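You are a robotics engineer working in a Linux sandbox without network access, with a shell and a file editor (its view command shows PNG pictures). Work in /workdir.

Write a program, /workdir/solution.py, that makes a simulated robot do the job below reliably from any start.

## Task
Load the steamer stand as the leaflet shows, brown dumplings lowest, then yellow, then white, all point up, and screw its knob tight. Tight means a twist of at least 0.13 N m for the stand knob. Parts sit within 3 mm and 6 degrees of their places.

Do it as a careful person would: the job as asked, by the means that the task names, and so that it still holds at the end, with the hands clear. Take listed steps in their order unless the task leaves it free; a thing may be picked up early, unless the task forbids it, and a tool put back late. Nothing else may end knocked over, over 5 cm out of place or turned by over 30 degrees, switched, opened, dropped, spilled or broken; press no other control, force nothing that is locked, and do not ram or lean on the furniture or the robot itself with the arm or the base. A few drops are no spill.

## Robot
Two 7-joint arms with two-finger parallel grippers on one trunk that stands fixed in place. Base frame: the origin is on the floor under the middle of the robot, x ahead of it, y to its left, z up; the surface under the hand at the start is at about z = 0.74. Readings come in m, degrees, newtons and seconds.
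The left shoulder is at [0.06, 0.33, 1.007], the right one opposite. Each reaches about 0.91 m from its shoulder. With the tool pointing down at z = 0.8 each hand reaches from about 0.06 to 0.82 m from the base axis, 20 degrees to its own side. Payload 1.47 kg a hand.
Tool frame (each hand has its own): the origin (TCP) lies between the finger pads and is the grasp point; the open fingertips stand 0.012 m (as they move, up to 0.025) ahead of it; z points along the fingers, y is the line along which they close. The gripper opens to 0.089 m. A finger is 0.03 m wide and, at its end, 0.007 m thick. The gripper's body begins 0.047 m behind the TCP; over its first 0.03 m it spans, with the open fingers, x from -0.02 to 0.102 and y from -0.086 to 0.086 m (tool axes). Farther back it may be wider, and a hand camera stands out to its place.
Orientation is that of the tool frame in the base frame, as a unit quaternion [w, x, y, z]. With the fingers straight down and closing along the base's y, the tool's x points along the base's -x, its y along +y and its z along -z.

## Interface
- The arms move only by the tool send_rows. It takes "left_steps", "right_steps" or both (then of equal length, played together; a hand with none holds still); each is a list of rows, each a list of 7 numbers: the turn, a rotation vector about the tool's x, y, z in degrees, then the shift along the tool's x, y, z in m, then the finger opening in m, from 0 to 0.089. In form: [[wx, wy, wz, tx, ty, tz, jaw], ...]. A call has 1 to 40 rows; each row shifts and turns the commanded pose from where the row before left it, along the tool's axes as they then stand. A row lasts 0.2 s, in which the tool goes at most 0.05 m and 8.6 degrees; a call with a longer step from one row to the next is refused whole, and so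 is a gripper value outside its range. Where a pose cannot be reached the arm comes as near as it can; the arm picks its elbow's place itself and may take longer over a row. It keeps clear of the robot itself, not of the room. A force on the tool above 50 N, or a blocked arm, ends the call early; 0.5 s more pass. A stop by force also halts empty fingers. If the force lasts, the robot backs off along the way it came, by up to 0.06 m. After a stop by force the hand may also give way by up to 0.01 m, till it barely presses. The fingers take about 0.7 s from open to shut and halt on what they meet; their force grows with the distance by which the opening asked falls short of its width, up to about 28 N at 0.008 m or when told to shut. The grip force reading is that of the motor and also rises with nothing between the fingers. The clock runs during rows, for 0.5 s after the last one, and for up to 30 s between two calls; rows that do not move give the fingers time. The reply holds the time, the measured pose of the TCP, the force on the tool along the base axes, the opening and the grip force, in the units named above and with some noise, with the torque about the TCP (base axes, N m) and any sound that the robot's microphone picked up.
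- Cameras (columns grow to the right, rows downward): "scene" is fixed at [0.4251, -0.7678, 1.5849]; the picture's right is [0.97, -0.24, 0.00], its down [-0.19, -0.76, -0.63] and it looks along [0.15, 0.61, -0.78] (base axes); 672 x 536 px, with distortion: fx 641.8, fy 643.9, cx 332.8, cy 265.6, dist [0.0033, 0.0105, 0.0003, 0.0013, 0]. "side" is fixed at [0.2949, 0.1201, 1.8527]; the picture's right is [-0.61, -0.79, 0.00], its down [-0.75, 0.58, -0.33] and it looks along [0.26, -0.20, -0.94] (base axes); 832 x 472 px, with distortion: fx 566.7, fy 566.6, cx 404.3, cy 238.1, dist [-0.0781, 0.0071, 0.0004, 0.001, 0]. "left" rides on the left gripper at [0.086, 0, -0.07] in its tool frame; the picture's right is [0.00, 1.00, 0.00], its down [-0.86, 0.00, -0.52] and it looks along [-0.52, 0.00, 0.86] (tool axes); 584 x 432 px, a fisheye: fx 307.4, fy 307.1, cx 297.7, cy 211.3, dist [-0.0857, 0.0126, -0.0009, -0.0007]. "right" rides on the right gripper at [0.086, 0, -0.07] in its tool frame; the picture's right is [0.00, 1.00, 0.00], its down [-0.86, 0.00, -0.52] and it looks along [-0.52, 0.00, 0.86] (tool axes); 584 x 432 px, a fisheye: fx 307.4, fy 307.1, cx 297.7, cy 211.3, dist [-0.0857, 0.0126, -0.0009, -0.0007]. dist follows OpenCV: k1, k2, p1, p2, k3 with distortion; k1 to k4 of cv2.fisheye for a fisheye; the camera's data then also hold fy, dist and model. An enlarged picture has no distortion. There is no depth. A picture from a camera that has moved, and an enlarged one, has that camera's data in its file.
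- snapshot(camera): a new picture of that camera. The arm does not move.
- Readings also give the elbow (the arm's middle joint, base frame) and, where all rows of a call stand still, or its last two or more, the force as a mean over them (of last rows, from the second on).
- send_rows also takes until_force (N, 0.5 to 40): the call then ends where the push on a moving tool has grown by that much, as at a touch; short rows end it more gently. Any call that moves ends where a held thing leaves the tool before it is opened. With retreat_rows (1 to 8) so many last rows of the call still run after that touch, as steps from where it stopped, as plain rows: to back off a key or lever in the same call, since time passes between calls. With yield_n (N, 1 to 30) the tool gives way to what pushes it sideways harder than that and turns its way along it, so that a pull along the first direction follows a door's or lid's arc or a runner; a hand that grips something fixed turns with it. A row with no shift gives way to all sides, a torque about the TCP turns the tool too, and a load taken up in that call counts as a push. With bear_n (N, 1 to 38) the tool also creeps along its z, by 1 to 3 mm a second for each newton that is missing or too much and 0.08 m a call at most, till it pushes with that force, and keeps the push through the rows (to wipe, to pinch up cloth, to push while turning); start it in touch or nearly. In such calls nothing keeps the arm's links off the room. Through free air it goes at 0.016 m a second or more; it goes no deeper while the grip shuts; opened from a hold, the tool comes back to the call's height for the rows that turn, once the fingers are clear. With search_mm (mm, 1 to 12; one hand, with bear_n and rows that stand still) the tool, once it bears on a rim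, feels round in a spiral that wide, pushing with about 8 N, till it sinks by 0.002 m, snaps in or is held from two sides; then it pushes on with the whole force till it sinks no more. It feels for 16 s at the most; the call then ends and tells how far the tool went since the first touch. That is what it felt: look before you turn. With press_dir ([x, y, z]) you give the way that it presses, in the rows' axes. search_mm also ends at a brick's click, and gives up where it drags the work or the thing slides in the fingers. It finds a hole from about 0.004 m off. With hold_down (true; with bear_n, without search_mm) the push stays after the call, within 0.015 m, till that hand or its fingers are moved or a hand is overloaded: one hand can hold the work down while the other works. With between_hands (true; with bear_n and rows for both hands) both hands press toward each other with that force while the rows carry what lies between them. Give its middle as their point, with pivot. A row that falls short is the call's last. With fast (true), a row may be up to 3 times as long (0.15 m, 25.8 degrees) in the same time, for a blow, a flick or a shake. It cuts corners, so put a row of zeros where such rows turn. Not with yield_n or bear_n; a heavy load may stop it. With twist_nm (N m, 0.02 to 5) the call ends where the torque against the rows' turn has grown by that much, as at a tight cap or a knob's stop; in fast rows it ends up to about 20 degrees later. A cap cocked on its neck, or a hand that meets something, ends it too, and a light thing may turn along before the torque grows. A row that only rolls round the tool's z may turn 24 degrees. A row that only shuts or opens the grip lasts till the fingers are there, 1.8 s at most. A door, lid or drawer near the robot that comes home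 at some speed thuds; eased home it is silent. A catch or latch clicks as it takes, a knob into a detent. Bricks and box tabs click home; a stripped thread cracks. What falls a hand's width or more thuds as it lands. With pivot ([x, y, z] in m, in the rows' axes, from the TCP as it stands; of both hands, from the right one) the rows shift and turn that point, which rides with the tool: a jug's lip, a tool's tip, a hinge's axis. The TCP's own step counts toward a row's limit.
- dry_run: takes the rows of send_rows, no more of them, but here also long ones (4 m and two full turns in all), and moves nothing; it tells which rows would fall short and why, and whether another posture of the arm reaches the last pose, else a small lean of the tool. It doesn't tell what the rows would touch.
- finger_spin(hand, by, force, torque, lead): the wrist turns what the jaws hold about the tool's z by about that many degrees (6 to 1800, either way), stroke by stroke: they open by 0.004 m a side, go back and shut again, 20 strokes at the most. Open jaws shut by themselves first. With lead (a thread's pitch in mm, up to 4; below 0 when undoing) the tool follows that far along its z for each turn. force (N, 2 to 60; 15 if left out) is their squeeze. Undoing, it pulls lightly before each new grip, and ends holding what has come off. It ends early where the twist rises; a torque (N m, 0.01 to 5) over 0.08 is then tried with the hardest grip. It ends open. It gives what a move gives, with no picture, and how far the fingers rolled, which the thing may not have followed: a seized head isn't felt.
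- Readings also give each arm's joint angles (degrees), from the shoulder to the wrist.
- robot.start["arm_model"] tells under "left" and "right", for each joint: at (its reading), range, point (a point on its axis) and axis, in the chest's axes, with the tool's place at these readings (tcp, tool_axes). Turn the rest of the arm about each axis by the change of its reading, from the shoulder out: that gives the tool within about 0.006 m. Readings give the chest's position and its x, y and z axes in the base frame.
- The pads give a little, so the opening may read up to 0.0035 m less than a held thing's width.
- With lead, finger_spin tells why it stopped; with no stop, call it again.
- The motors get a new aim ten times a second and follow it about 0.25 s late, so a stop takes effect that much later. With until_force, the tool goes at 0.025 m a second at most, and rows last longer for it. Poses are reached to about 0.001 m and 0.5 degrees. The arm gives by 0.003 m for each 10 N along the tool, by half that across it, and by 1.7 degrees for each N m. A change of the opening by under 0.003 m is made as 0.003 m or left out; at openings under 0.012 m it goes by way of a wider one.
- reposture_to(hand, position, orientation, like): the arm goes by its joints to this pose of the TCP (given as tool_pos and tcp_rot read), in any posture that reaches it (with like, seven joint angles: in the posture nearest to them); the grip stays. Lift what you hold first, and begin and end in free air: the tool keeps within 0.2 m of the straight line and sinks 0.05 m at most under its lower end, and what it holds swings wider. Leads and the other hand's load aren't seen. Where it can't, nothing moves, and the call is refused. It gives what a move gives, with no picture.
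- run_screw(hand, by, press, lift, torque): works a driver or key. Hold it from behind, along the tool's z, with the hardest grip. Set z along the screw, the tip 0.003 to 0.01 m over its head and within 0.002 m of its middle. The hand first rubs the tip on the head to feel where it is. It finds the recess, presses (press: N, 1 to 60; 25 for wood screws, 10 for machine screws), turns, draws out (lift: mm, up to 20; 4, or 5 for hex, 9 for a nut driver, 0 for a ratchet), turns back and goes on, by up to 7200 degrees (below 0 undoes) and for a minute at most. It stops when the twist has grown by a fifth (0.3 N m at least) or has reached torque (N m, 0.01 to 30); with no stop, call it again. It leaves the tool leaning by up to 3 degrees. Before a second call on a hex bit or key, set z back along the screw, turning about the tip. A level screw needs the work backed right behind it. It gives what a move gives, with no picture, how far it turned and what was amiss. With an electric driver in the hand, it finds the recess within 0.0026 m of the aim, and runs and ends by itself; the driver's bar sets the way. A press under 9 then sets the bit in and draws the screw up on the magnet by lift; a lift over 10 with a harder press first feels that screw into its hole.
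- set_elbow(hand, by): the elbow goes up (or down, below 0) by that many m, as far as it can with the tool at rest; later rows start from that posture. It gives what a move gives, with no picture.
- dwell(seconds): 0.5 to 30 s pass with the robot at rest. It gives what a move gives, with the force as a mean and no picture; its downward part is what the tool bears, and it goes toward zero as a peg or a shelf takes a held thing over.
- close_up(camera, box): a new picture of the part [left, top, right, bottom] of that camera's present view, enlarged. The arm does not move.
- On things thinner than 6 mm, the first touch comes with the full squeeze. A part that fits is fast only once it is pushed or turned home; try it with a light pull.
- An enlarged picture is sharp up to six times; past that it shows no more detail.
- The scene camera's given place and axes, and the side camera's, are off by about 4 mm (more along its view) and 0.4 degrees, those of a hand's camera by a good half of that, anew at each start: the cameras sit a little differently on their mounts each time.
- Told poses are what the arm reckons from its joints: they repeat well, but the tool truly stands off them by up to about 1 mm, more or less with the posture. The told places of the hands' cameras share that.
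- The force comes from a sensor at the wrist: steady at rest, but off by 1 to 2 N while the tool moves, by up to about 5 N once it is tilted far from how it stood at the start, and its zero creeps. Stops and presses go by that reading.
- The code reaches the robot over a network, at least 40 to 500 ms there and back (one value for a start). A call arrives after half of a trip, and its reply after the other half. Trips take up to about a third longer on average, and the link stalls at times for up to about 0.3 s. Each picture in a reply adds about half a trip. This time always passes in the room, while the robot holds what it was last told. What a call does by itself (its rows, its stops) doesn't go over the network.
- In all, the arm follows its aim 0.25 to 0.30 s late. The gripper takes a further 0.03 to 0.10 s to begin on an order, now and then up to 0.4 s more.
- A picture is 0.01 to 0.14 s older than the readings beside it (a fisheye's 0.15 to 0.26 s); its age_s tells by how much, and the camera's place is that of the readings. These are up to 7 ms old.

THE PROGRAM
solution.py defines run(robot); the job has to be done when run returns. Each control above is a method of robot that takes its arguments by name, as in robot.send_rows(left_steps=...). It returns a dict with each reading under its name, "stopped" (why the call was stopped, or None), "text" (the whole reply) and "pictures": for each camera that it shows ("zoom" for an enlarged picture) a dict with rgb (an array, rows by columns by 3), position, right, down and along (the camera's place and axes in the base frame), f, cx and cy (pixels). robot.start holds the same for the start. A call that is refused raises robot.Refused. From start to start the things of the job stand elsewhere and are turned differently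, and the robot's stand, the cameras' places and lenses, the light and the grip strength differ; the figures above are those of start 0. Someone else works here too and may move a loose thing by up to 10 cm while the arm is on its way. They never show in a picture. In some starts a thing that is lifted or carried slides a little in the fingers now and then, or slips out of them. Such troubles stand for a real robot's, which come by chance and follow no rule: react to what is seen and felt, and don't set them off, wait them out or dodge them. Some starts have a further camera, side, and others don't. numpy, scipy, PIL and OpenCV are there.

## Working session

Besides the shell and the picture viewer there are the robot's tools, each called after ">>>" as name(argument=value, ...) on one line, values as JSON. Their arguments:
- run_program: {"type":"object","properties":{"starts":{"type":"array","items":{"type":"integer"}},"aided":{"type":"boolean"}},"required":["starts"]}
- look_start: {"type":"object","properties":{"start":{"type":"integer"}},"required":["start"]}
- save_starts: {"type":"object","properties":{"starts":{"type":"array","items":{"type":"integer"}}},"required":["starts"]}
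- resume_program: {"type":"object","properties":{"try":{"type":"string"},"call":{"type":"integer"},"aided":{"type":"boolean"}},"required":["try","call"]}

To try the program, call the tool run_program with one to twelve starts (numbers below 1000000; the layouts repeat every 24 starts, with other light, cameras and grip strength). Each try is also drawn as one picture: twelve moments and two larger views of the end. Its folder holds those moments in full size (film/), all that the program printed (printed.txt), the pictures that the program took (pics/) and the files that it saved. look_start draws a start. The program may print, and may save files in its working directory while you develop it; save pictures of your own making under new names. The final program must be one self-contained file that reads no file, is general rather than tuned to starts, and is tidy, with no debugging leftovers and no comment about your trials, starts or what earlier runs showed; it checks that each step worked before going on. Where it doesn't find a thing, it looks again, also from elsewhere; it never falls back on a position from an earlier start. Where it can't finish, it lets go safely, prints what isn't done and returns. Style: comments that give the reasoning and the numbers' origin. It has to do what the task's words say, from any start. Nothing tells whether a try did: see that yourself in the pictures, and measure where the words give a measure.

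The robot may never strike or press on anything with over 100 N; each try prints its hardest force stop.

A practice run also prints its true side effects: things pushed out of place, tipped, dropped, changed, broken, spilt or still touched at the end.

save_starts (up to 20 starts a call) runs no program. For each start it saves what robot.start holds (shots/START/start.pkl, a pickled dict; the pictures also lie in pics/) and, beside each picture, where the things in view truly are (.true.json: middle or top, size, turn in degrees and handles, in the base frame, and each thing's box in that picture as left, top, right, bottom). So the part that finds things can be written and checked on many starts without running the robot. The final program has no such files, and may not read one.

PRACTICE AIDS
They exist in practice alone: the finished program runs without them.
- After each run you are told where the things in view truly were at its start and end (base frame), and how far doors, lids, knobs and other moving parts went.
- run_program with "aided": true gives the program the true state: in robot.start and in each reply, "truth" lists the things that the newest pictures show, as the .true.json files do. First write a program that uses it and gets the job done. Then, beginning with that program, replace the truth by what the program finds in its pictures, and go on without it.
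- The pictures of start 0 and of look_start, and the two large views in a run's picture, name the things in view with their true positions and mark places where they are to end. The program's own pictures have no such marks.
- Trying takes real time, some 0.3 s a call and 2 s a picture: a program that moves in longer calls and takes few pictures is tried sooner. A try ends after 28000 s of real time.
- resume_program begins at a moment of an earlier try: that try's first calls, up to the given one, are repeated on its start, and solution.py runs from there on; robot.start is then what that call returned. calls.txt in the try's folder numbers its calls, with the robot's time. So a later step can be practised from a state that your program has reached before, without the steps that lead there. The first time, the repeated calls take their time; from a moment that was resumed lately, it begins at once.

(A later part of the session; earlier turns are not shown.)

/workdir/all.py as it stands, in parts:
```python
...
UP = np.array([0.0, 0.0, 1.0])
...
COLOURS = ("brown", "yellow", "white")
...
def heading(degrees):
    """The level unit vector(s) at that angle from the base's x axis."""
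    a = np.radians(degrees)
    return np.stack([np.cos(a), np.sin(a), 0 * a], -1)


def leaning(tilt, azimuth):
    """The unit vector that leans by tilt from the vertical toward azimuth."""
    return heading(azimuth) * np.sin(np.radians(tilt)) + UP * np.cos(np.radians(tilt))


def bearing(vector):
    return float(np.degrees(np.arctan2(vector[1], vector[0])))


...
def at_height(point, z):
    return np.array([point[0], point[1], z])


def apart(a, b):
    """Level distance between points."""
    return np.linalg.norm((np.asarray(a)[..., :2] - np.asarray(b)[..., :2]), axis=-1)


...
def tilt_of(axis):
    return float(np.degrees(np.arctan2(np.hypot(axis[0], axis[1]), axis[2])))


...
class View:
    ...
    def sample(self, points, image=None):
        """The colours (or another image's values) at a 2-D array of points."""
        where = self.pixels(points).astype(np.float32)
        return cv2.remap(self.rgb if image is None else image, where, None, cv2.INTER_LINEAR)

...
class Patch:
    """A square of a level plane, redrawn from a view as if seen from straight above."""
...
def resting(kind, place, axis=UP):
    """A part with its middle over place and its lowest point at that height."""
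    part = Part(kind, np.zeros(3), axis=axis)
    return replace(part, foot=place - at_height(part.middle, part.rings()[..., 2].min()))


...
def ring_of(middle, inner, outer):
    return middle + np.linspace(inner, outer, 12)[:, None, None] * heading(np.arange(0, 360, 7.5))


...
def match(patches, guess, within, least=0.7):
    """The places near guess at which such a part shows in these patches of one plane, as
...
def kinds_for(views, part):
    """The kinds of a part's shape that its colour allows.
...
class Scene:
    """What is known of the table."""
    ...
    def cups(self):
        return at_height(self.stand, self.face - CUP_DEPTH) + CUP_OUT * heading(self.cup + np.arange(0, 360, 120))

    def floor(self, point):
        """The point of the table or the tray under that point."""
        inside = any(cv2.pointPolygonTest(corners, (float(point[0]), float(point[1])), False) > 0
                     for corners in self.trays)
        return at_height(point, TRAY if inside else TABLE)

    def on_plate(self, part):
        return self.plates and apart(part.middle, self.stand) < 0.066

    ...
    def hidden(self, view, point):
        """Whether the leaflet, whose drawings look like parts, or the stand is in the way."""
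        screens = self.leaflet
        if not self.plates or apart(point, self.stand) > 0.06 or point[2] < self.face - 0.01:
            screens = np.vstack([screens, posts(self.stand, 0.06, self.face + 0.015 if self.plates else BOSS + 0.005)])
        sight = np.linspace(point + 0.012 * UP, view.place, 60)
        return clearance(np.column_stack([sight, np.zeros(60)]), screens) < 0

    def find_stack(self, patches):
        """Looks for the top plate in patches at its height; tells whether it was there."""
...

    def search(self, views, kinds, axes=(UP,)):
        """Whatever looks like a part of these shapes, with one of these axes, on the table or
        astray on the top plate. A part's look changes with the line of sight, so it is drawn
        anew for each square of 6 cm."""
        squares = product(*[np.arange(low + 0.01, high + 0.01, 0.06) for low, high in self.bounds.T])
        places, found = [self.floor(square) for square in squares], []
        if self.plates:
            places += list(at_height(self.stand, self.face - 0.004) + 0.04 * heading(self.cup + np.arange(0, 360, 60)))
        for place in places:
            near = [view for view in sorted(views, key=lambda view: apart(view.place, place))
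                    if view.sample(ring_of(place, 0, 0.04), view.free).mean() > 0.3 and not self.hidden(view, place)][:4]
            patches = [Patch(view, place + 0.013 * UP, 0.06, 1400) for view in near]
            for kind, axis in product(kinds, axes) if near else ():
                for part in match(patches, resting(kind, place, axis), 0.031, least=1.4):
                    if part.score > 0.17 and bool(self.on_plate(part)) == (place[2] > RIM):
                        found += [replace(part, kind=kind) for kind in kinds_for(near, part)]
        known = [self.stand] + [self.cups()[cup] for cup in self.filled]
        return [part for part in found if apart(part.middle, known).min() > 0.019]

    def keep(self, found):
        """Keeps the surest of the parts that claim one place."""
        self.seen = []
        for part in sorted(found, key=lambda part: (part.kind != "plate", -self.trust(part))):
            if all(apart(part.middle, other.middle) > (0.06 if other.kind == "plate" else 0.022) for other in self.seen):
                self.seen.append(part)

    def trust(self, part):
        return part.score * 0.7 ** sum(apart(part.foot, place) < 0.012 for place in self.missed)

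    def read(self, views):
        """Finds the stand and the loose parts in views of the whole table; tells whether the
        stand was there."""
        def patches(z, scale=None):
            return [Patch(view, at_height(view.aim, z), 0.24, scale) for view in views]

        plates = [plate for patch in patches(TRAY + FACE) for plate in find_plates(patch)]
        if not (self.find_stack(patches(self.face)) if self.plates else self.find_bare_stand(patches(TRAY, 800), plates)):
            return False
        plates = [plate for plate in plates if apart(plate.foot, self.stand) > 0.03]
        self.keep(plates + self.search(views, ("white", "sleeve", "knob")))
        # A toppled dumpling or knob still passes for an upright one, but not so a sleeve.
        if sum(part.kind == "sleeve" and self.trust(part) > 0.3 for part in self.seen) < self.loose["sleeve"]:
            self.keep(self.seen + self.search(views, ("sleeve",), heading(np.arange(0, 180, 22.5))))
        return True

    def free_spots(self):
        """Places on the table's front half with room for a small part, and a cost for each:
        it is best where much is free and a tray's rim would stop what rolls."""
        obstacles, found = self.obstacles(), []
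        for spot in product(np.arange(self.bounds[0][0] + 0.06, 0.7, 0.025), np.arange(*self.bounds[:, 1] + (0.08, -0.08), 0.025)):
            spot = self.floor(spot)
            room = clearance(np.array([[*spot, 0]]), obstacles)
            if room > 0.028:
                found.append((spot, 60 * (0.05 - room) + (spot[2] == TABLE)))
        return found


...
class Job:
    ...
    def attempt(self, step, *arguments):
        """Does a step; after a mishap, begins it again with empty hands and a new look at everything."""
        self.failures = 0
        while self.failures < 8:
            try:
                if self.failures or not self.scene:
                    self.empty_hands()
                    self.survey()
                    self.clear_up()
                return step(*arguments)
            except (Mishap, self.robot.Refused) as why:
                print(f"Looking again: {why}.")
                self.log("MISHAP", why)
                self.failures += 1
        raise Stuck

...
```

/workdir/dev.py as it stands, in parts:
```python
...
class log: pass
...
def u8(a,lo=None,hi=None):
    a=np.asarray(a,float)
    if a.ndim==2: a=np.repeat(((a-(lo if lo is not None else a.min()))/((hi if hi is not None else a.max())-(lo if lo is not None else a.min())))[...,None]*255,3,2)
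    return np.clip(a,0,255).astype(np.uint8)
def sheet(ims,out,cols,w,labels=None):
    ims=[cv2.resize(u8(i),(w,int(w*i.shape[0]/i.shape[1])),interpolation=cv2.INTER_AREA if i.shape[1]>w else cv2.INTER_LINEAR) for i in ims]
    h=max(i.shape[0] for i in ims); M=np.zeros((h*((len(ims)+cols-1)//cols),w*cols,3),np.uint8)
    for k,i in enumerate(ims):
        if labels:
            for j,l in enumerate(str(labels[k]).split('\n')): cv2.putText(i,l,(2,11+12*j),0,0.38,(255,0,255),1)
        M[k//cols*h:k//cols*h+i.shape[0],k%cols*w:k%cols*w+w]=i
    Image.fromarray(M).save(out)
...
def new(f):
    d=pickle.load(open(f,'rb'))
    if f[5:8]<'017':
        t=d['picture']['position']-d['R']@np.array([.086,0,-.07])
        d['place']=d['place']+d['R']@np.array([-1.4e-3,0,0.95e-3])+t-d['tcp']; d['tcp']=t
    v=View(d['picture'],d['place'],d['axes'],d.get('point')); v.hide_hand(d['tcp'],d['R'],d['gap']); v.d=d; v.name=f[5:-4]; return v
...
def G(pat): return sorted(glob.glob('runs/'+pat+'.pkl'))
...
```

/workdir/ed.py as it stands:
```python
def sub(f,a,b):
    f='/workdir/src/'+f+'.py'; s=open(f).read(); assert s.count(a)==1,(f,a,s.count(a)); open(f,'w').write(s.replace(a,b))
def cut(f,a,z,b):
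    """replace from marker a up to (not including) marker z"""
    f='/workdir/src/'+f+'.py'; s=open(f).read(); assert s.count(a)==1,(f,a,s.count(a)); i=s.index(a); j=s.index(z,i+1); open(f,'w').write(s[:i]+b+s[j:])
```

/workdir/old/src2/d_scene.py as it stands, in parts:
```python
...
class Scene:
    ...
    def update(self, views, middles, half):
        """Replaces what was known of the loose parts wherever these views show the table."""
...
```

>>> run_program(starts=[30,31,36], aided=true)

```text
start 30: the program ran to its end; ended at 922 s after 486 calls; force stops 0; side effects: none; picture: runs/042_start30/film.png
truly, at the start (base frame, m): steamer stand middle [0.608, 0.077, 0.819], turned -173.0 degrees; steamer plate middle [0.556, 0.341, 0.755], turned -91.0 degrees; brown dumpling middle [0.55, -0.08, 0.759], turned 90.0 degrees; brown dumpling middle [0.635, -0.15, 0.759], turned 130.0 degrees; brown dumpling middle [0.724, -0.103, 0.759], turned -126.0 degrees; spacer sleeve middle [0.53, -0.303, 0.755], turned 90.0 degrees; steamer plate middle [0.696, 0.417, 0.755], turned -91.0 degrees; yellow dumpling middle [0.635, -0.08, 0.759], turned 99.0 degrees; yellow dumpling middle [0.874, -0.179, 0.755], turned -111.0 degrees; yellow dumpling middle [0.55, -0.22, 0.759], turned 179.0 degrees; spacer sleeve middle [0.596, -0.303, 0.755], turned 90.0 degrees; steamer plate middle [0.692, 0.257, 0.755], turned -91.0 degrees; white dumpling middle [0.818, -0.085, 0.755], turned -8.0 degrees; white dumpling middle [0.55, -0.15, 0.759], turned 148.0 degrees; white dumpling middle [0.635, -0.22, 0.759], turned -172.0 degrees; spacer sleeve middle [0.662, -0.303, 0.755], turned 90.0 degrees
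truly, at the end (base frame, m): steamer stand middle [0.615, 0.079, 0.819], turned -174.0 degrees; steamer plate middle [0.614, 0.079, 0.765], turned -116.0 degrees; brown dumpling middle [0.636, 0.07, 0.773], turned 48.0 degrees; brown dumpling middle [0.633, -0.139, 0.759], turned 157.0 degrees; brown dumpling middle [0.611, 0.119, 0.772], turned -132.0 degrees; spacer sleeve middle [0.53, -0.303, 0.755], turned 90.0 degrees; steamer plate middle [0.696, 0.417, 0.755], turned -91.0 degrees; yellow dumpling middle [0.635, -0.08, 0.759], turned 99.0 degrees; yellow dumpling middle [0.874, -0.179, 0.755], turned -111.0 degrees; yellow dumpling middle [0.55, -0.22, 0.759], turned 179.0 degrees; spacer sleeve middle [0.596, -0.303, 0.755], turned 90.0 degrees; steamer plate middle [0.692, 0.257, 0.755], turned -91.0 degrees; white dumpling middle [0.818, -0.085, 0.755], turned -8.0 degrees; white dumpling middle [0.55, -0.15, 0.759], turned 148.0 degrees; white dumpling middle [0.635, -0.22, 0.759], turned -172.0 degrees; spacer sleeve middle [0.662, -0.303, 0.755], turned 90.0 degrees
Looking again: sabotage.
Looking again: sabotage.
Looking again: something is in the way to the cup.
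Looking again: something is in the way to the cup.
Looking again: something is in the way to the cup.
Looking again: something is in the way to the cup.
Looking again: something is in the way to the cup.
Looking again: something is in the way to the cup.
Not done: the brown dumplings, the sleeve over the brown dumplings, the plate for the yellow dumplings, the yellow dumplings, the sleeve over the yellow dumplings, the plate for the white dumplings, the white dumplings, the sleeve over the white dumplings, the knob.

start 31: the program ran to its end; ended at 885 s after 468 calls; force stops 0; side effects: none; picture: runs/042_start31/film.png
truly, at the start (base frame, m): steamer stand middle [0.557, 0.131, 0.819], turned -167.0 degrees; steamer plate middle [0.516, 0.388, 0.755], turned -92.0 degrees; brown dumpling middle [0.491, -0.02, 0.759], turned 90.0 degrees; brown dumpling middle [0.575, -0.09, 0.759], turned 130.0 degrees; brown dumpling middle [0.783, -0.238, 0.755], turned -70.0 degrees; spacer sleeve middle [0.47, -0.242, 0.755], turned 90.0 degrees; steamer plate middle [0.657, 0.464, 0.755], turned -92.0 degrees; yellow dumpling middle [0.576, -0.02, 0.759], turned 99.0 degrees; yellow dumpling middle [0.741, -0.124, 0.755], turned -102.0 degrees; yellow dumpling middle [0.49, -0.16, 0.759], turned 179.0 degrees; spacer sleeve middle [0.536, -0.243, 0.755], turned 90.0 degrees; steamer plate middle [0.652, 0.304, 0.755], turned -92.0 degrees; white dumpling middle [0.644, -0.066, 0.759], turned -69.0 degrees; white dumpling middle [0.49, -0.09, 0.759], turned 148.0 degrees; white dumpling middle [0.575, -0.16, 0.759], turned -172.0 degrees; spacer sleeve middle [0.602, -0.243, 0.755], turned 90.0 degrees
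truly, at the end (base frame, m): steamer stand middle [0.561, 0.138, 0.82], turned -168.0 degrees; steamer plate middle [0.516, 0.388, 0.755], turned -92.0 degrees; brown dumpling middle [0.555, 0.176, 0.772], turned 73.0 degrees; brown dumpling middle [0.597, 0.127, 0.772], turned 55.0 degrees; brown dumpling middle [0.533, 0.114, 0.772], turned 33.0 degrees; spacer sleeve middle [0.47, -0.242, 0.755], turned 90.0 degrees; steamer plate middle [0.657, 0.464, 0.755], turned -92.0 degrees; yellow dumpling middle [0.576, -0.02, 0.759], turned 99.0 degrees; yellow dumpling middle [0.741, -0.124, 0.755], turned -102.0 degrees; yellow dumpling middle [0.49, -0.16, 0.759], turned 179.0 degrees; spacer sleeve middle [0.536, -0.243, 0.755], turned 90.0 degrees; steamer plate middle [0.561, 0.139, 0.765], turned -108.0 degrees; white dumpling middle [0.644, -0.066, 0.759], turned -69.0 degrees; white dumpling middle [0.49, -0.09, 0.759], turned 148.0 degrees; white dumpling middle [0.575, -0.16, 0.759], turned -172.0 degrees; spacer sleeve middle [0.602, -0.243, 0.755], turned 90.0 degrees
Looking again: sabotage.
Looking again: sabotage.
Looking again: it found no way there; nothing moved.
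Looking again: a fallen brown dumpling had to be set right.
Looking again: sabotage.
Looking again: a fallen brown dumpling had to be set right.
Not done: the sleeve over the brown dumplings, the plate for the yellow dumplings, the yellow dumplings, the sleeve over the yellow dumplings, the plate for the white dumplings, the white dumplings, the sleeve over the white dumplings, the knob.

start 36: the program ran to its end; ended at 1662 s after 813 calls; force stops 0; side effects: none; picture: runs/042_start36/film.png
truly, at the start (base frame, m): steamer stand middle [0.62, 0.078, 0.819], turned -177.0 degrees; steamer plate middle [0.525, 0.362, 0.755], turned -92.0 degrees; brown dumpling middle [0.5, -0.08, 0.759], turned 90.0 degrees; brown dumpling middle [0.585, -0.15, 0.759], turned 130.0 degrees; brown dumpling middle [0.665, -0.269, 0.759], turned 147.0 degrees; spacer sleeve middle [0.48, -0.303, 0.755], turned 90.0 degrees; steamer plate middle [0.666, 0.437, 0.755], turned -92.0 degrees; yellow dumpling middle [0.585, -0.08, 0.759], turned 99.0 degrees; yellow dumpling middle [0.762, -0.053, 0.755], turned 173.0 degrees; yellow dumpling middle [0.5, -0.22, 0.759], turned 179.0 degrees; spacer sleeve middle [0.546, -0.303, 0.755], turned 90.0 degrees; steamer plate middle [0.688, 0.26, 0.755], turned -168.0 degrees; white dumpling middle [0.65, -0.044, 0.759], turned 66.0 degrees; white dumpling middle [0.5, -0.15, 0.759], turned 148.0 degrees; white dumpling middle [0.585, -0.22, 0.759], turned -172.0 degrees; spacer sleeve middle [0.612, -0.303, 0.755], turned 90.0 degrees
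truly, at the end (base frame, m): steamer stand middle [0.625, 0.077, 0.82], turned -178.0 degrees; steamer plate middle [0.625, 0.077, 0.765], turned -114.0 degrees; brown dumpling middle [0.62, 0.112, 0.772], turned 68.0 degrees; brown dumpling middle [0.595, 0.055, 0.772], turned -122.0 degrees; brown dumpling middle [0.659, 0.061, 0.772], turned -12.0 degrees; spacer sleeve middle [0.48, -0.303, 0.755], turned 90.0 degrees; steamer plate middle [0.666, 0.437, 0.755], turned -92.0 degrees; yellow dumpling middle [0.585, -0.08, 0.759], turned 99.0 degrees; yellow dumpling middle [0.762, -0.053, 0.755], turned 173.0 degrees; yellow dumpling middle [0.5, -0.22, 0.759], turned 179.0 degrees; spacer sleeve middle [0.546, -0.303, 0.755], turned 90.0 degrees; steamer plate middle [0.688, 0.26, 0.755], turned -168.0 degrees; white dumpling middle [0.65, -0.044, 0.759], turned 66.0 degrees; white dumpling middle [0.5, -0.15, 0.759], turned 148.0 degrees; white dumpling middle [0.585, -0.22, 0.759], turned -172.0 degrees; spacer sleeve middle [0.612, -0.303, 0.755], turned 90.0 degrees
Looking again: sabotage.
Looking again: the fingers did not get hold of the brown dumpling.
Looking again: a fallen brown dumpling had to be set right.
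Looking again: the fingers did not get hold of the brown dumpling.
Looking again: it found no way there; nothing moved.
Looking again: it found no way there; nothing moved.
Looking again: a fallen brown dumpling had to be set right.
Looking again: sabotage.
Looking again: a fallen brown dumpling had to be set right.
Looking again: sabotage.
Looking again: a fallen brown dumpling had to be set right.
Looking again: a fallen brown dumpling had to be set right.
Not done: the sleeve over the brown dumplings, the plate for the yellow dumplings, the yellow dumplings, the sleeve over the yellow dumplings, the plate for the white dumplings, the white dumplings, the sleeve over the white dumplings, the knob.
```

```bash
cd /workdir; for s in 30 31 36; do echo == $s; grep 'SAB\| pose \| turn \|MISHAP\|STOPPED\|lowered' runs/042_start$s/log.txt | cut -c1-230; done
```

```text
== 30
45 85s v11 lowered [-0.0001 -0.0000 -0.0005] [0.3000 -0.3000 -0.4000]
76 138s v15 lowered [-0.0004 0.0002 -0.0006] [-0.8000 -0.2000 -1.2000]
85 155s v15 SAB [0.0094 0.0028 0.0000] 10 [[[0.5500 -0.0800 0.7590] 0] [[0.6350 -0.1500 0.7590] 0] [[0.6140 0.1110 0.7710] 2]]
85 155s v15 MISHAP sabotage
133 250s v28 lowered [0.0003 -0.0002 0.0003] [1.5000 -1.4000 0.0000]
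142 265s v28 SAB [0.0068 0.0096 0.0000] 10 [[[0.6360 0.0690 0.7730] 88] [[0.6350 -0.1500 0.7590] 0] [[0.6100 0.1190 0.7720] 0]]
142 265s v28 MISHAP sabotage
184 352s v39 lowered [-0.0000 0.0006 0.0000] [1.6000 -1.3000 -0.2000]
193 366s v41 MISHAP something is in the way to the cup
241 460s v52 lowered [0.0001 0.0008 0.0000] [1.6000 -1.1000 -0.4000]
250 474s v54 STOPPED stopped in row 7 (right hand): the held thing left the tool; the commanded pose is now the  measured one
250 474s v54 MISHAP something is in the way to the cup
298 568s v65 lowered [0.0002 -0.0007 0.0004] [1.3000 -1.2000 0.1000]
307 581s v67 STOPPED stopped in row 7 (right hand): the held thing left the tool; the commanded pose is now the  measured one
307 581s v67 MISHAP something is in the way to the cup
355 677s v78 lowered [0.0003 -0.0004 0.0009] [1.4000 -1.5000 -0.3000]
364 690s v80 STOPPED stopped in row 7 (right hand): the held thing left the tool; the commanded pose is now the  measured one
364 690s v80 MISHAP something is in the way to the cup
412 784s v91 lowered [0.0001 -0.0002 -0.0006] [1.2000 -1.4000 -0.4000]
421 798s v93 MISHAP something is in the way to the cup
469 892s v104 lowered [0.0001 -0.0000 -0.0001] [1.1000 -1.2000 -0.5000]
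478 906s v106 MISHAP something is in the way to the cup
== 31
45 82s v11 lowered [0.0001 0.0008 -0.0005] [0.1000 0.1000 0.3000]
74 132s v15 lowered [-0.0001 0.0001 0.0000] [0.0000 0.0000 0.2000]
83 148s v15 SAB [0.0128 0.0006 0.0000] 10 [[[0.5630 0.1600 0.7720] 0] [[0.5750 -0.0900 0.7590] 0] [[0.7830 -0.2380 0.7550] 0]]
83 148s v15 MISHAP sabotage
131 238s v28 lowered [-0.0001 -0.0001 0.0005] [0.1000 0.1000 0.3000]
140 253s v28 SAB [0.0025 0.0157 0.0000] 10 [[[0.5550 0.1750 0.7720] 0] [[0.5900 0.1260 0.7750] 60] [[0.7830 -0.2380 0.7550] 0]]
140 253s v28 MISHAP sabotage
188 331s v43 pose <brown [0.6016 0.1242 0.7662] s0.41 tilt54.0> 168.0 3 | truth brown dumpling [-0.9, 0.9, 0.5] tilt 60
188 331s v43 turn right 160.0 0.0000 55
191 370s v43 lowered [0.0002 0.0002 0.0003] [1.3000 -0.9000 1.3000]
196 377s v43 MISHAP it found no way there; nothing moved
250 462s v58 pose <brown [0.6022 0.1255 0.7662] s0.42 tilt54.0> 168.0 3 | truth brown dumpling [-0.2, 1.2, 0.5] tilt 60
250 462s v58 turn right 160.0 0.0000 55
256 504s v58 lowered [0.0003 0.0002 0.0000] [0.0000 0.4000 -0.3000]
264 520s v58 MISHAP a fallen brown dumpling had to be set right
307 600s v69 lowered [-0.0006 -0.0005 -0.0006] [-0.3000 0.3000 0.1000]
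327 631s v73 lowered [-0.0000 0.0003 -0.0003] [-0.5000 0.6000 0.3000]
336 646s v73 SAB [-0.0125 0.0098 -0.0000] 45 [[[0.5540 0.1760 0.7720] 0] [[0.5960 0.1260 0.7720] 0] [[0.5350 0.1010 0.7720] 92]]
336 646s v73 MISHAP sabotage
385 721s v88 pose <brown [0.5248 0.1137 0.7723] s0.53 tilt90.0> -48.0 3 | truth brown dumpling [0.3, 1.0, 0.3] tilt 92
385 721s v88 turn right -52.3 35.0 55
388 760s v88 lowered [-0.0003 -0.0002 -0.0002] [-0.1000 0.8000 0.1000]
396 775s v88 MISHAP a fallen brown dumpling had to be set right
439 852s v99 lowered [0.0005 0.0003 0.0005] [-0.2000 0.9000 0.1000]
== 36
45 85s v11 lowered [0.0008 0.0004 0.0007] [-0.7000 -0.6000 -1.4000]
74 136s v15 lowered [-0.0008 0.0007 0.0005] [0.8000 -0.7000 0.3000]
83 152s v15 SAB [-0.0088 -0.0131 -0.0000] 70 [[[0.5000 -0.0800 0.7590] 0] [[0.5850 -0.1500 0.7590] 0] [[0.6660 0.0690 0.7700] 96]]
83 152s v15 MISHAP sabotage
132 233s v30 pose <brown [0.6600 0.0548 0.7723] s0.35 tilt90.0> 60.0 3 | truth brown dumpling [1.9, -0.6, 2.3] tilt 96
132 233s v30 turn left 63.3 35.0 55
138 276s v30 lowered [0.0007 0.0000 -0.0003] [-0.5000 -0.9000 -0.5000]
142 282s v30 MISHAP the fingers did not get hold of the brown dumpling
190 361s v45 pose <brown [0.6609 0.0528 0.7723] s0.32 tilt90.0> 60.0 3 | truth brown dumpling [0.8, -0.6, 3.3] tilt 97
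190 361s v45 turn left 63.2 35.0 55
196 404s v45 lowered [-0.0001 0.0006 -0.0006] [-0.4000 -0.8000 -0.7000]
204 421s v45 MISHAP a fallen brown dumpling had to be set right
252 500s v60 pose <brown [0.6616 0.0519 0.7723] s0.31 tilt90.0> 60.0 3 | truth brown dumpling [1.4, -1.4, 3.3] tilt 98
252 500s v60 turn left 63.2 35.0 55
258 544s v60 lowered [0.0007 -0.0003 0.0005] [-0.4000 -0.5000 -1.2000]
262 549s v60 MISHAP the fingers did not get hold of the brown dumpling
310 629s v75 pose <brown [0.6627 0.0504 0.7723] s0.31 tilt90.0> 60.0 3 | truth brown dumpling [1.6, -1.0, 3.3] tilt 98
310 629s v75 turn left 55.1 35.0 55
313 663s v75 MISHAP it found no way there; nothing moved
359 739s v90 pose <brown [0.6629 0.0500 0.7723] s0.30 tilt90.0> 60.0 3 | truth brown dumpling [1.7, -1.3, 3.3] tilt 98
359 739s v90 turn left 55.1 35.0 55
362 773s v90 MISHAP it found no way there; nothing moved
408 849s v105 pose <brown [0.6628 0.0503 0.7723] s0.31 tilt90.0> 60.0 3 | truth brown dumpling [1.6, -1.1, 3.3] tilt 98
408 849s v105 turn left 247.1 55.0 -35
414 894s v105 lowered [0.0003 0.0000 -0.0007] [-0.5000 -1.5000 -1.5000]
422 912s v105 MISHAP a fallen brown dumpling had to be set right
463 988s v116 lowered [0.0003 -0.0002 0.0005] [1.1000 -1.1000 0.0000]
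483 1023s v120 lowered [-0.0008 -0.0007 0.0001] [0.9000 0.5000 -1.4000]
492 1042s v120 SAB [-0.0091 -0.0122 -0.0000] 70 [[[0.6230 0.1120 0.7720] 0] [[0.5850 -0.1500 0.7590] 0] [[0.6700 0.0660 0.7710] 96]]
492 1042s v120 MISHAP sabotage
541 1122s v135 pose <brown [0.6627 0.0519 0.7723] s0.34 tilt90.0> 60.0 3 | truth brown dumpling [0.6, -0.5, 1.3] tilt 96
541 1122s v135 turn left 63.2 35.0 55
547 1166s v135 lowered [-0.0003 -0.0002 -0.0007] [0.0000 -1.3000 -0.9000]
555 1182s v135 MISHAP a fallen brown dumpling had to be set right
596 1263s v146 lowered [-0.0005 -0.0007 -0.0003] [0.7000 0.6000 -1.5000]
616 1298s v150 lowered [0.0001 -0.0010 -0.0003] [1.2000 -0.8000 -0.2000]
625 1312s v150 SAB [0.0047 -0.0098 -0.0000] 70 [[[0.6200 0.1120 0.7720] 0] [[0.5970 0.0640 0.7750] 60] [[0.6590 0.0610 0.7720] 0]]
625 1312s v150 MISHAP sabotage
674 1393s v165 pose <brown [0.6036 0.0524 0.7662] s0.42 tilt54.0> 120.0 3 | truth brown dumpling [0.2, -0.6, 0.5] tilt 60
674 1393s v165 turn right 83.1 65.0 65
677 1430s v165 lowered [-0.0005 0.0009 -0.0000] [1.1000 0.1000 -1.4000]
685 1445s v165 MISHAP a fallen brown dumpling had to be set right
733 1525s v179 pose <brown [0.5338 0.2608 0.7545] s0.70 tilt59.0> 120.0 3 | truth brown dumpling [0.1, -0.5, 0.6] tilt 60
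733 1525s v179 turn left -64.3 65.0 5
739 1542s v179 lowered [0.0010 -0.0004 0.0003] [-1.2000 -2.4 -2.7]
747 1558s v179 MISHAP a fallen brown dumpling had to be set right
788 1634s v190 lowered [0.0006 0.0000 -0.0002] [1.2000 -0.7000 -0.4000]
```

```bash
cd /workdir && grep ' survey ' runs/042_start30/log.txt | sed -n 3,4p | cut -c1-900; cat > t43.py <<'E'
from dev import *
fs=G('042_start30/v*_survey')
V=[new(f) for f in fs[20:30]]
S=Scene(V); S.plates=1; S.stand=np.array([.609,.078,.74]); S.cup=-140
print(S.find_stack([Patch(v,at_height(v.aim,S.face),.24) for v in V]),S.stand,S.cup)
T=[t for v in V for t in v.d['truth'] if 'brown' in t['name'] and t['tilt']>30][0]; print(T)
c=np.array(T['centre']); place=at_height(S.cups()[apart(S.cups(),c).argmin()],S.face-.004)
near=[v for v in sorted(V,key=lambda v:apart(v.place,place)) if v.sample(ring_of(place,0,.04),v.free).mean()>.3 and not S.hidden(v,place)][:4]
patches=[Patch(v,place+.013*UP,.06,1400) for v in near]
for p in match(patches,resting('white',place),.031,least=1.4)[:4]: print(p.middle-c,p.score,kinds_for(near,p),log.colours)
ims=[u8(Patch(v,place+.013*UP,.06,2500).rgb) for v in near]
for f in G('042_start30/v04[01]_*'): ims.append(u8(new(f).rgb))
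sheet(ims,'o.png',3,400)
E
python3 t43.py
```

```text
177 310s v38 survey [0.6165 0.0776 0.7400] [[p [0.6979 0.4173] 1.0000] [p [0.6945 0.2576] 1.0000] [s [0.5298 -0.3038] 0.5631] [s [0.5958 -0.3040] 0.4926] [s [0.6620 -0.3039] 0.4854] [k [0.7208 -0.1713] 0.4651] [b [0.6348 -0.1505] 0.5171] [b [0.8811 -0.5095] 0.1900] [y [0.5499 -0.2209] 0.6377] [y [0.6349 -0.0813] 0.6128] [y [0.8716 -0.1810] 0.5975] [w [0.5498 -0.1514] 0.7024] [w [0.6347 -0.2210] 0.6314] [w [0.8165 -0.0865] 0.6193]]
234 418s v51 survey [0.6163 0.0781 0.7400] [[p [0.6935 0.2552] 1.0000] [p [0.6978 0.4149] 1.0000] [s [0.5298 -0.3038] 0.5598] [s [0.5957 -0.3038] 0.4842] [s [0.6619 -0.3039] 0.4776] [k [0.7207 -0.1713] 0.4480] [b [0.6343 -0.1501] 0.5111] [b [0.8814 -0.5098] 0.1764] [y [0.5499 -0.2208] 0.6332] [y [0.6348 -0.0812] 0.6121] [y [0.8715 -0.1810] 0.5932] [w [0.5497 -0.1513] 0.6927] [w [0.8166 -0.0864] 0.6146] [w [0.6346 -0.2210] 0.6112]]
True [0.6165 0.0776 0.74  ] -144.5988364614081
{'name': 'brown dumpling', 'centre': [0.636, 0.069, 0.773], 'size': [0.032, 0.032, 0.031], 'yaw': 53.0, 'tilt': 88, 'foot_top_z': [0.75, 0.796]}
[ 0.0029 -0.0013  0.0048] 0.14395869 ['brown'] (np.float64(0.2912536859512329), np.float64(0.16475391387939453), np.float64(0.5592515576469139), np.float64(0.7489479437025424))
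[ 0.0087 -0.0157  0.0048] 0.14365101 ['brown'] (np.float64(0.20658349990844727), np.float64(0.13472306728363037), np.float64(0.6673428992123975), np.float64(0.9280637816119544))
[ 0.0045 -0.0051  0.0048] 0.14255784 ['brown'] (np.float64(0.3165290355682373), np.float64(0.17866826057434082), np.float64(0.6093673488757445), np.float64(0.7671147631235762))
[ 0.0189 -0.0223  0.0047] 0.09491044 ['white'] (np.float64(0.029073357582092285), np.float64(0.02993607521057129), np.float64(0.7459410926172989), np.float64(1.1506031597747186))
```

View /workdir/o.png

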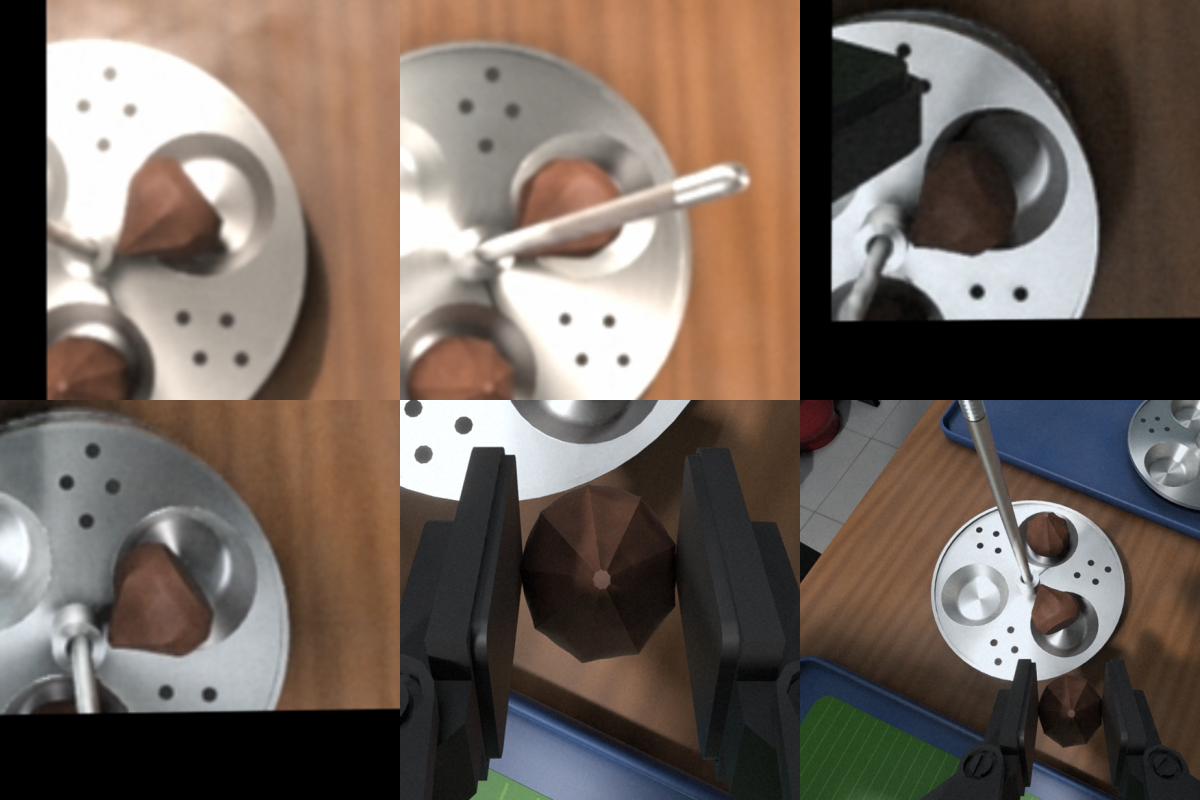

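```bash
cd /workdir && python3 - <<'E'
from ed import *
cut('d_scene',"        # A toppled dumpling or knob still","    def free_spots",'''        for kinds in (COLOURS, ("sleeve",), ("knob",)):    # what is missing may lie on its side
            sure = [part.kind for part in self.seen if self.trust(part) > 0.3]
            if any(sure.count(kind) < self.loose[kind] for kind in kinds):
                self.keep(self.seen + self.search(views, kinds[:1], leaning(90, np.arange(0, 360, 22.5))))
        return True

''')
sub('e_job','while self.failures < 8:','while self.failures < 12:')
E
cat > t44.py <<'E'
from dev import *
import time
def go(fs,plates=0,stand=None,cup=None,filled=(),loose={}):
    V=[new(f) for f in fs]; S=Scene(V); S.plates=plates; S.stand=stand; S.cup=cup; S.filled=set(filled); S.loose.update(loose)
    t=time.process_time(); S.read(V); T=[t for v in V for t in v.d['truth']]
    print(fs[0],'cpu %.0f'%(time.process_time()-t))
    for p in S.parts:
        u=min(T,key=lambda t:apart(t['centre'],p.middle))
        if p.kind!='plate' and (u['tilt']>5 or tilt_of(p.axis)>5 or apart(u['centre'],p.middle)>.008): print('  ',p.kind,'%.2f'%p.score,round(tilt_of(p.axis)),u['name'],u['tilt'],round(apart(u['centre'],p.middle)*1e3))
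    print('   next',[(p.kind,round(float(p.score),2),round(tilt_of(p.axis))) for p in S.seen if p not in S.parts][:5])
go(G('042_start30/v*_survey')[20:30],1,np.array([.609,.078,.74]),-140,[2],dict(brown=2,plate=2))
for s in (24,27,29): go(G('031_start%d/v*_mess'%s))
E
python3 t44.py
```

```text
Still running in the background as job /tmp/bash_jobs.1000/7509b8b09fb3 (pid 11215).
```

```bash
cat /tmp/bash_jobs.1000/7509b8b09fb3/stdout /tmp/bash_jobs.1000/7509b8b09fb3/stderr; ps aux | grep t44 | head -3; nproc; uptime
```

```text
agent    11241  0.0  0.0   4320  2652 ?        S    21:15   0:00 grep t44
2
 21:15:05 up 17:38,  0 users,  load average: 1.00, 0.93, 0.78
```

```bash
cat /tmp/bash_jobs.1000/7509b8b09fb3/stdout /tmp/bash_jobs.1000/7509b8b09fb3/stderr
```

```text
runs/042_start30/v029_survey.pkl cpu 127
   knob 0.47 0 brown dumpling 0 88
   brown 0.23 90 spacer sleeve 0 311
   next [('white', 0.36, 0), ('white', 0.29, 90), ('white', 0.28, 0), ('white', 0.27, 90), ('white', 0.25, 90)]
runs/031_start24/v011_mess.pkl cpu 338
   sleeve 0.44 90 spacer sleeve 90 3
   sleeve 0.44 90 spacer sleeve 90 2
   knob 0.19 90 steamer plate 0 319
   brown 0.60 0 brown dumpling 130 4
   brown 0.36 90 brown dumpling 99 0
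   brown 0.29 0 brown dumpling 130 5
   yellow 0.50 90 yellow dumpling 130 10
   white 0.62 0 white dumpling 130 4
   white 0.60 0 white dumpling 130 5
   next [('white', 0.3, 90), ('white', 0.3, 90), ('sleeve', 0.24, 90), ('sleeve', 0.24, 90), ('sleeve', 0.23, 90)]
runs/031_start27/v011_mess.pkl cpu 125
   sleeve 0.40 90 spacer sleeve 90 2
   sleeve 0.29 90 spacer sleeve 90 1
   knob 0.50 0 white dumpling 130 59
   brown 0.70 0 brown dumpling 130 3
   brown 0.54 0 brown dumpling 130 3
   brown 0.43 0 brown dumpling 130 5
   yellow 0.55 0 yellow dumpling 130 4
   white 0.54 0 white dumpling 130 6
   white 0.54 0 white dumpling 130 5
   next [('sleeve', 0.28, 90), ('sleeve', 0.26, 90), ('sleeve', 0.26, 90), ('white', 0.26, 0), ('white', 0.24, 0)]
runs/031_start29/v011_mess.pkl cpu 125
   sleeve 0.60 0 spacer sleeve 180 1
   sleeve 0.33 90 brown dumpling 130 32
   knob 0.48 0 spacer sleeve 0 62
   brown 0.58 0 brown dumpling 130 3
   brown 0.54 0 brown dumpling 130 6
   brown 0.38 0 brown dumpling 130 2
   yellow 0.62 0 yellow dumpling 130 5
   white 0.50 0 white dumpling 130 4
   white 0.41 0 white dumpling 130 5
   next [('sleeve', 0.33, 90), ('sleeve', 0.31, 90), ('sleeve', 0.29, 90), ('sleeve', 0.26, 90), ('sleeve', 0.24, 90)]
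```

```bash
cd /workdir && cat > t45.py <<'E'
from dev import *
import time,re
for run,stand in (('042_start30',(.612,.078)),('042_start31',(.559,.134)),('042_start36',(.622,.078))):
    fs=G(run+'/v*_survey')
    for k in range(10,len(fs),10):
        V=[new(f) for f in fs[k:k+10]]
        T={tuple(t['centre']):t for v in V for t in v.d['truth'] if 'brown' in t['name'] and apart(t['centre'],stand)<.07}
        if k>30 and k%30: continue
        S=Scene(V); S.plates=1; S.stand=np.array([*stand,.74]); S.cup=bearing(np.array([.06,-.33,0])-S.stand)
        S.find_stack([Patch(v,at_height(v.aim,S.face),.24) for v in V])
        found=[]
        for place in at_height(S.stand, S.face - 0.007) + 0.04 * heading(S.cup + np.arange(0, 360, 60)):
            near=[v for v in sorted(V,key=lambda v:apart(v.place,place)) if v.sample(ring_of(place,0,.04),v.free).mean()>.3 and not S.hidden(v,place)][:4]
            patches=[Patch(v,place+.013*UP,.06,1400) for v in near]
            for ax in [UP,*leaning(90,np.arange(0,360,30))]:
                for p in match(patches,resting('white',place,ax),.031,least=1.4):
                    if p.score>.12 and S.on_plate(p): found+=[replace(p,kind=c) for c in kinds_for(near,p)]
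        S.keep(found)
        print(run,k,[(t['tilt'],round(apart(c,S.stand)*1e3)) for c,t in T.items()],[(p.kind,round(float(p.score),2),round(tilt_of(p.axis)),round(min([apart(p.middle,c) for c in T]+[1])*1e3),round(apart(p.middle,S.stand)*1e3)) for p in S.seen][:6],flush=True)
E
time timeout 550 python3 t45.py
```

```text
042_start30 10 [(2, 42)] [('brown', 0.34, 0, 1, 43), ('white', 0.23, 90, 37, 54), ('white', 0.21, 90, 75, 44), ('white', 0.2, 90, 37, 49), ('white', 0.19, 90, 30, 20), ('white', 0.15, 90, 77, 40)]
042_start30 20 [(88, 21), (0, 42)] [('brown', 0.36, 0, 1, 42), ('white', 0.26, 90, 38, 56), ('white', 0.24, 90, 32, 34), ('white', 0.24, 90, 37, 54), ('brown', 0.24, 90, 3, 23), ('white', 0.22, 90, 30, 20)]
042_start30 30 [(88, 22), (0, 41)] [('brown', 0.34, 0, 1, 42), ('white', 0.25, 90, 24, 27), ('brown', 0.24, 90, 3, 23), ('white', 0.24, 90, 39, 56), ('white', 0.24, 90, 45, 52), ('white', 0.23, 90, 58, 45)]
042_start30 60 [(88, 22), (0, 42)] [('brown', 0.33, 0, 7, 41), ('white', 0.24, 90, 37, 54), ('white', 0.24, 90, 39, 56), ('white', 0.23, 90, 32, 34), ('white', 0.23, 90, 24, 18), ('brown', 0.22, 90, 3, 23)]
042_start31 10 [(0, 38)] [('brown', 0.38, 0, 6, 43), ('white', 0.31, 90, 46, 55), ('white', 0.27, 90, 36, 52), ('white', 0.22, 0, 72, 43), ('white', 0.2, 90, 33, 28), ('white', 0.19, 0, 81, 49)]
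042_start31 20 [(0, 38), (60, 31)] [('brown', 0.37, 0, 11, 41), ('brown', 0.32, 0, 6, 43), ('white', 0.28, 90, 38, 48), ('white', 0.28, 0, 63, 49), ('white', 0.24, 90, 36, 53), ('white', 0.21, 90, 33, 51)]
042_start31 30 [(0, 39), (60, 32)] [('brown', 0.42, 0, 11, 43), ('brown', 0.33, 0, 6, 43), ('white', 0.29, 90, 73, 55), ('white', 0.24, 0, 36, 50), ('white', 0.23, 90, 38, 48), ('white', 0.22, 90, 55, 54)]
042_start31 60 [(0, 38), (0, 38)] [('brown', 0.41, 0, 5, 42), ('brown', 0.31, 0, 6, 43), ('white', 0.25, 90, 39, 48), ('white', 0.25, 90, 36, 53), ('white', 0.24, 90, 77, 54), ('white', 0.22, 90, 25, 44)]
042_start36 10 [(96, 46)] [('brown', 0.26, 0, 3, 46), ('white', 0.26, 90, 64, 26), ('white', 0.22, 0, 31, 51), ('white', 0.22, 0, 79, 43), ('white', 0.22, 90, 93, 48), ('white', 0.2, 90, 92, 47)]
042_start36 20 [(97, 47)] [('white', 0.25, 90, 56, 18), ('brown', 0.24, 0, 4, 47), ('white', 0.2, 0, 80, 43), ('white', 0.2, 90, 92, 47), ('white', 0.19, 90, 85, 47), ('white', 0.19, 90, 47, 53)]
042_start36 30 [(98, 47)] [('white', 0.24, 90, 63, 19), ('brown', 0.23, 0, 6, 47), ('white', 0.23, 0, 73, 38), ('white', 0.21, 90, 53, 55), ('white', 0.2, 90, 92, 47), ('white', 0.2, 90, 71, 51)]
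042_start36 60 [(98, 46)] [('white', 0.24, 90, 63, 19), ('brown', 0.22, 0, 5, 47), ('white', 0.22, 0, 72, 37), ('white', 0.21, 0, 31, 51), ('white', 0.2, 90, 91, 47), ('white', 0.19, 0, 79, 43)]
042_start36 90 [(0, 36)] [('brown', 0.3, 0, 6, 31), ('white', 0.25, 90, 45, 53), ('white', 0.24, 90, 39, 56), ('white', 0.24, 90, 24, 50), ('white', 0.19, 90, 69, 43), ('white', 0.18, 90, 54, 48)]
042_start36 120 [(0, 36), (0, 37)] [('brown', 0.29, 0, 6, 32), ('brown', 0.28, 0, 6, 42), ('white', 0.23, 90, 45, 53), ('white', 0.23, 90, 39, 56), ('white', 0.23, 90, 24, 50), ('white', 0.2, 90, 54, 49)]
real	1m21.219s
user	1m16.734s
sys	0m3.934s
```

```bash
cd /workdir && python3 - <<'E'
from ed import *
cut('d_scene',"    def search(self","        for place in places:",'''    def search(self, views, places, kinds, axes=(UP,)):
        """Whatever looks like a part of these shapes, with one of these axes, within 3 cm of
        these places. A part's look changes with the line of sight, so it is drawn anew for each."""
        found = []
''')
cut('d_scene','        self.keep(plates + self.search',"    def free_spots",'''        squares = product(*[np.arange(low + 0.01, high + 0.01, 0.06) for low, high in self.bounds.T])
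        table, top = [self.floor(square) for square in squares], []
        if self.plates:
            top = list(at_height(self.stand, self.face - 0.006) + 0.04 * heading(self.cup + np.arange(0, 360, 60)))
        self.keep(plates + self.search(views, table + top, ("white", "sleeve", "knob")))
        # On the table a toppled dumpling or knob still passes for an upright one, but not so
        # a sleeve, nor a dumpling in a cup.
        for kinds, places in ((("sleeve",), table + top), (COLOURS, top)):
            sure = [part.kind for part in self.seen if self.trust(part) > 0.3]
            if any(sure.count(kind) < self.loose[kind] for kind in kinds):
                azimuths = np.arange(0, 360 if kinds is COLOURS else 180, 22.5)
                self.keep(self.seen + self.search(views, places, kinds[:1], leaning(90, azimuths)))
        return True

''')
sub('d_scene','''        known = [self.stand] + [self.cups()[cup] for cup in self.filled]
        return [part for part in found if apart(part.middle, known).min() > 0.019]''','''        known = [self.stand] + [self.cups()[cup] for cup in self.filled]
        return [part for part in found if apart(part.middle, known).min() > 0.017]''')
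E
sed -i '$d' t44.py; timeout 500 python3 t44.py
```

```text
runs/042_start30/v029_survey.pkl cpu 30
   knob 0.47 0 brown dumpling 0 88
   brown 0.21 90 brown dumpling 88 2
   next [('white', 0.36, 0), ('white', 0.28, 0), ('sleeve', 0.26, 0), ('white', 0.26, 90), ('white', 0.25, 90)]
```

```bash
cd /workdir; for r in runs/03[3-9]_* runs/040_*; do n=$(grep -c 'SLID' $r/log.txt); echo "$r slid=$n $(grep 'SLID' $r/log.txt | awk '{print $5}' | sort | uniq -c | tr -s ' \n' ' ') | $(grep MISHAP $r/log.txt | cut -d' ' -f5- | cut -c1-50 | sort | uniq -c | tr -s ' \n' ' ')"; done | cut -c1-330; python3 -m pyflakes --version; python3 -m pylint --version; python3 -m pycodestyle --version
```

```text
runs/033_start24 slid=13  3 brown 3 white 7 yellow  |  1 the brown dumpling is not standing where it was se 1 the right hand did not get through (stopped in row 2 the right hand finds no free way 
runs/033_start25 slid=7  4 brown 3 yellow  |  1 the right hand did not get through (out of reach) 1 the right hand finds no free way 5 the sleeve is not seen in the fingers 1 the yellow dumpling is not standing where it was s 
runs/033_start27 slid=9  3 brown 3 white 3 yellow  |  1 the brown dumpling is not standing where it was se 
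runs/033_start28 slid=14  3 brown 3 white 8 yellow  |  2 the right hand did not get through (out of reach) 1 the right hand finds no free way 2 the sleeve is not seen in the fingers 1 the yellow dumpling is not seen in the fingers 
runs/034_start25 slid=11  3 brown 5 white 3 yellow  |  1 a brown dumpling has been disturbed 1 the right hand did not get through (stopped in row 
runs/034_start28 slid=8  3 brown 2 plate 3 yellow  |  1 a brown dumpling has been disturbed 1 no yellow dumpling is in sight and in reach 2 the left hand did not get through (stopped in row 1 the right hand did not get through (out of reach) 1 the right hand did not get through (stopped in row 7 the yellow dumpling is not where 
runs/034_start29 slid=17  5 brown 6 plate 3 white 3 yellow  |  1 the left hand did not get through (out of reach) 5 the left hand did not get through (stopped in row 1 the right hand did not get through (out of reach) 2 the right hand did not get through (stopped in row 
runs/034_start30 slid=13  3 brown 4 plate 3 white 3 yellow  |  1 the left hand did not get through (out of reach) 2 the left hand did not get through (stopped in row 3 the plate did not go down the rod 1 the right hand did not get through (out of reach) 
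runs/035_start30 slid=  | 
runs/036_start30 slid=0  | 
runs/037_start30 slid=0  | 
runs/038_start28 slid=9  3 brown 3 white 3 yellow  |  7 the plate is not seen in the fingers 
runs/038_start30 slid=9  3 brown 3 white 3 yellow  | 
runs/038_start31 slid=9  3 brown 3 white 3 yellow  | 
runs/038_start34 slid=9  3 brown 3 white 3 yellow  |  1 the fingers did not get hold of the plate 
runs/039_start26 slid=0  |  1 the brown dumpling is not where it was seen 
runs/039_start36 slid=13  13 sleeve  |  1 the right hand did not get through (out of reach) 
runs/039_start39 slid=13  13 sleeve  |  1 the fingers did not get hold of the sleeve 1 the right hand did not get through (out of reach) 4 the sleeve is not seen in the fingers 
runs/040_start39 slid=0  | 
runs/040_start48 slid=0  | 
runs/040_start49 slid=0  |  1 the fingers did not get hold of the brown dumpling 1 the fingers did not get hold of the yellow dumplin 1 the knob did not go down the rod 
runs/040_start53 slid=0  |  1 the brown dumpling is not where it was seen 2 the rod is not where it was grep: runs/035_start30/log.txt: No such file or directory
grep: runs/035_start30/log.txt: No such file or directory
grep: runs/035_start30/log.txt: No such file or directory
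python3.13: No module named pyflakes
python3.13: No module named pylint
python3.13: No module named pycodestyle
```

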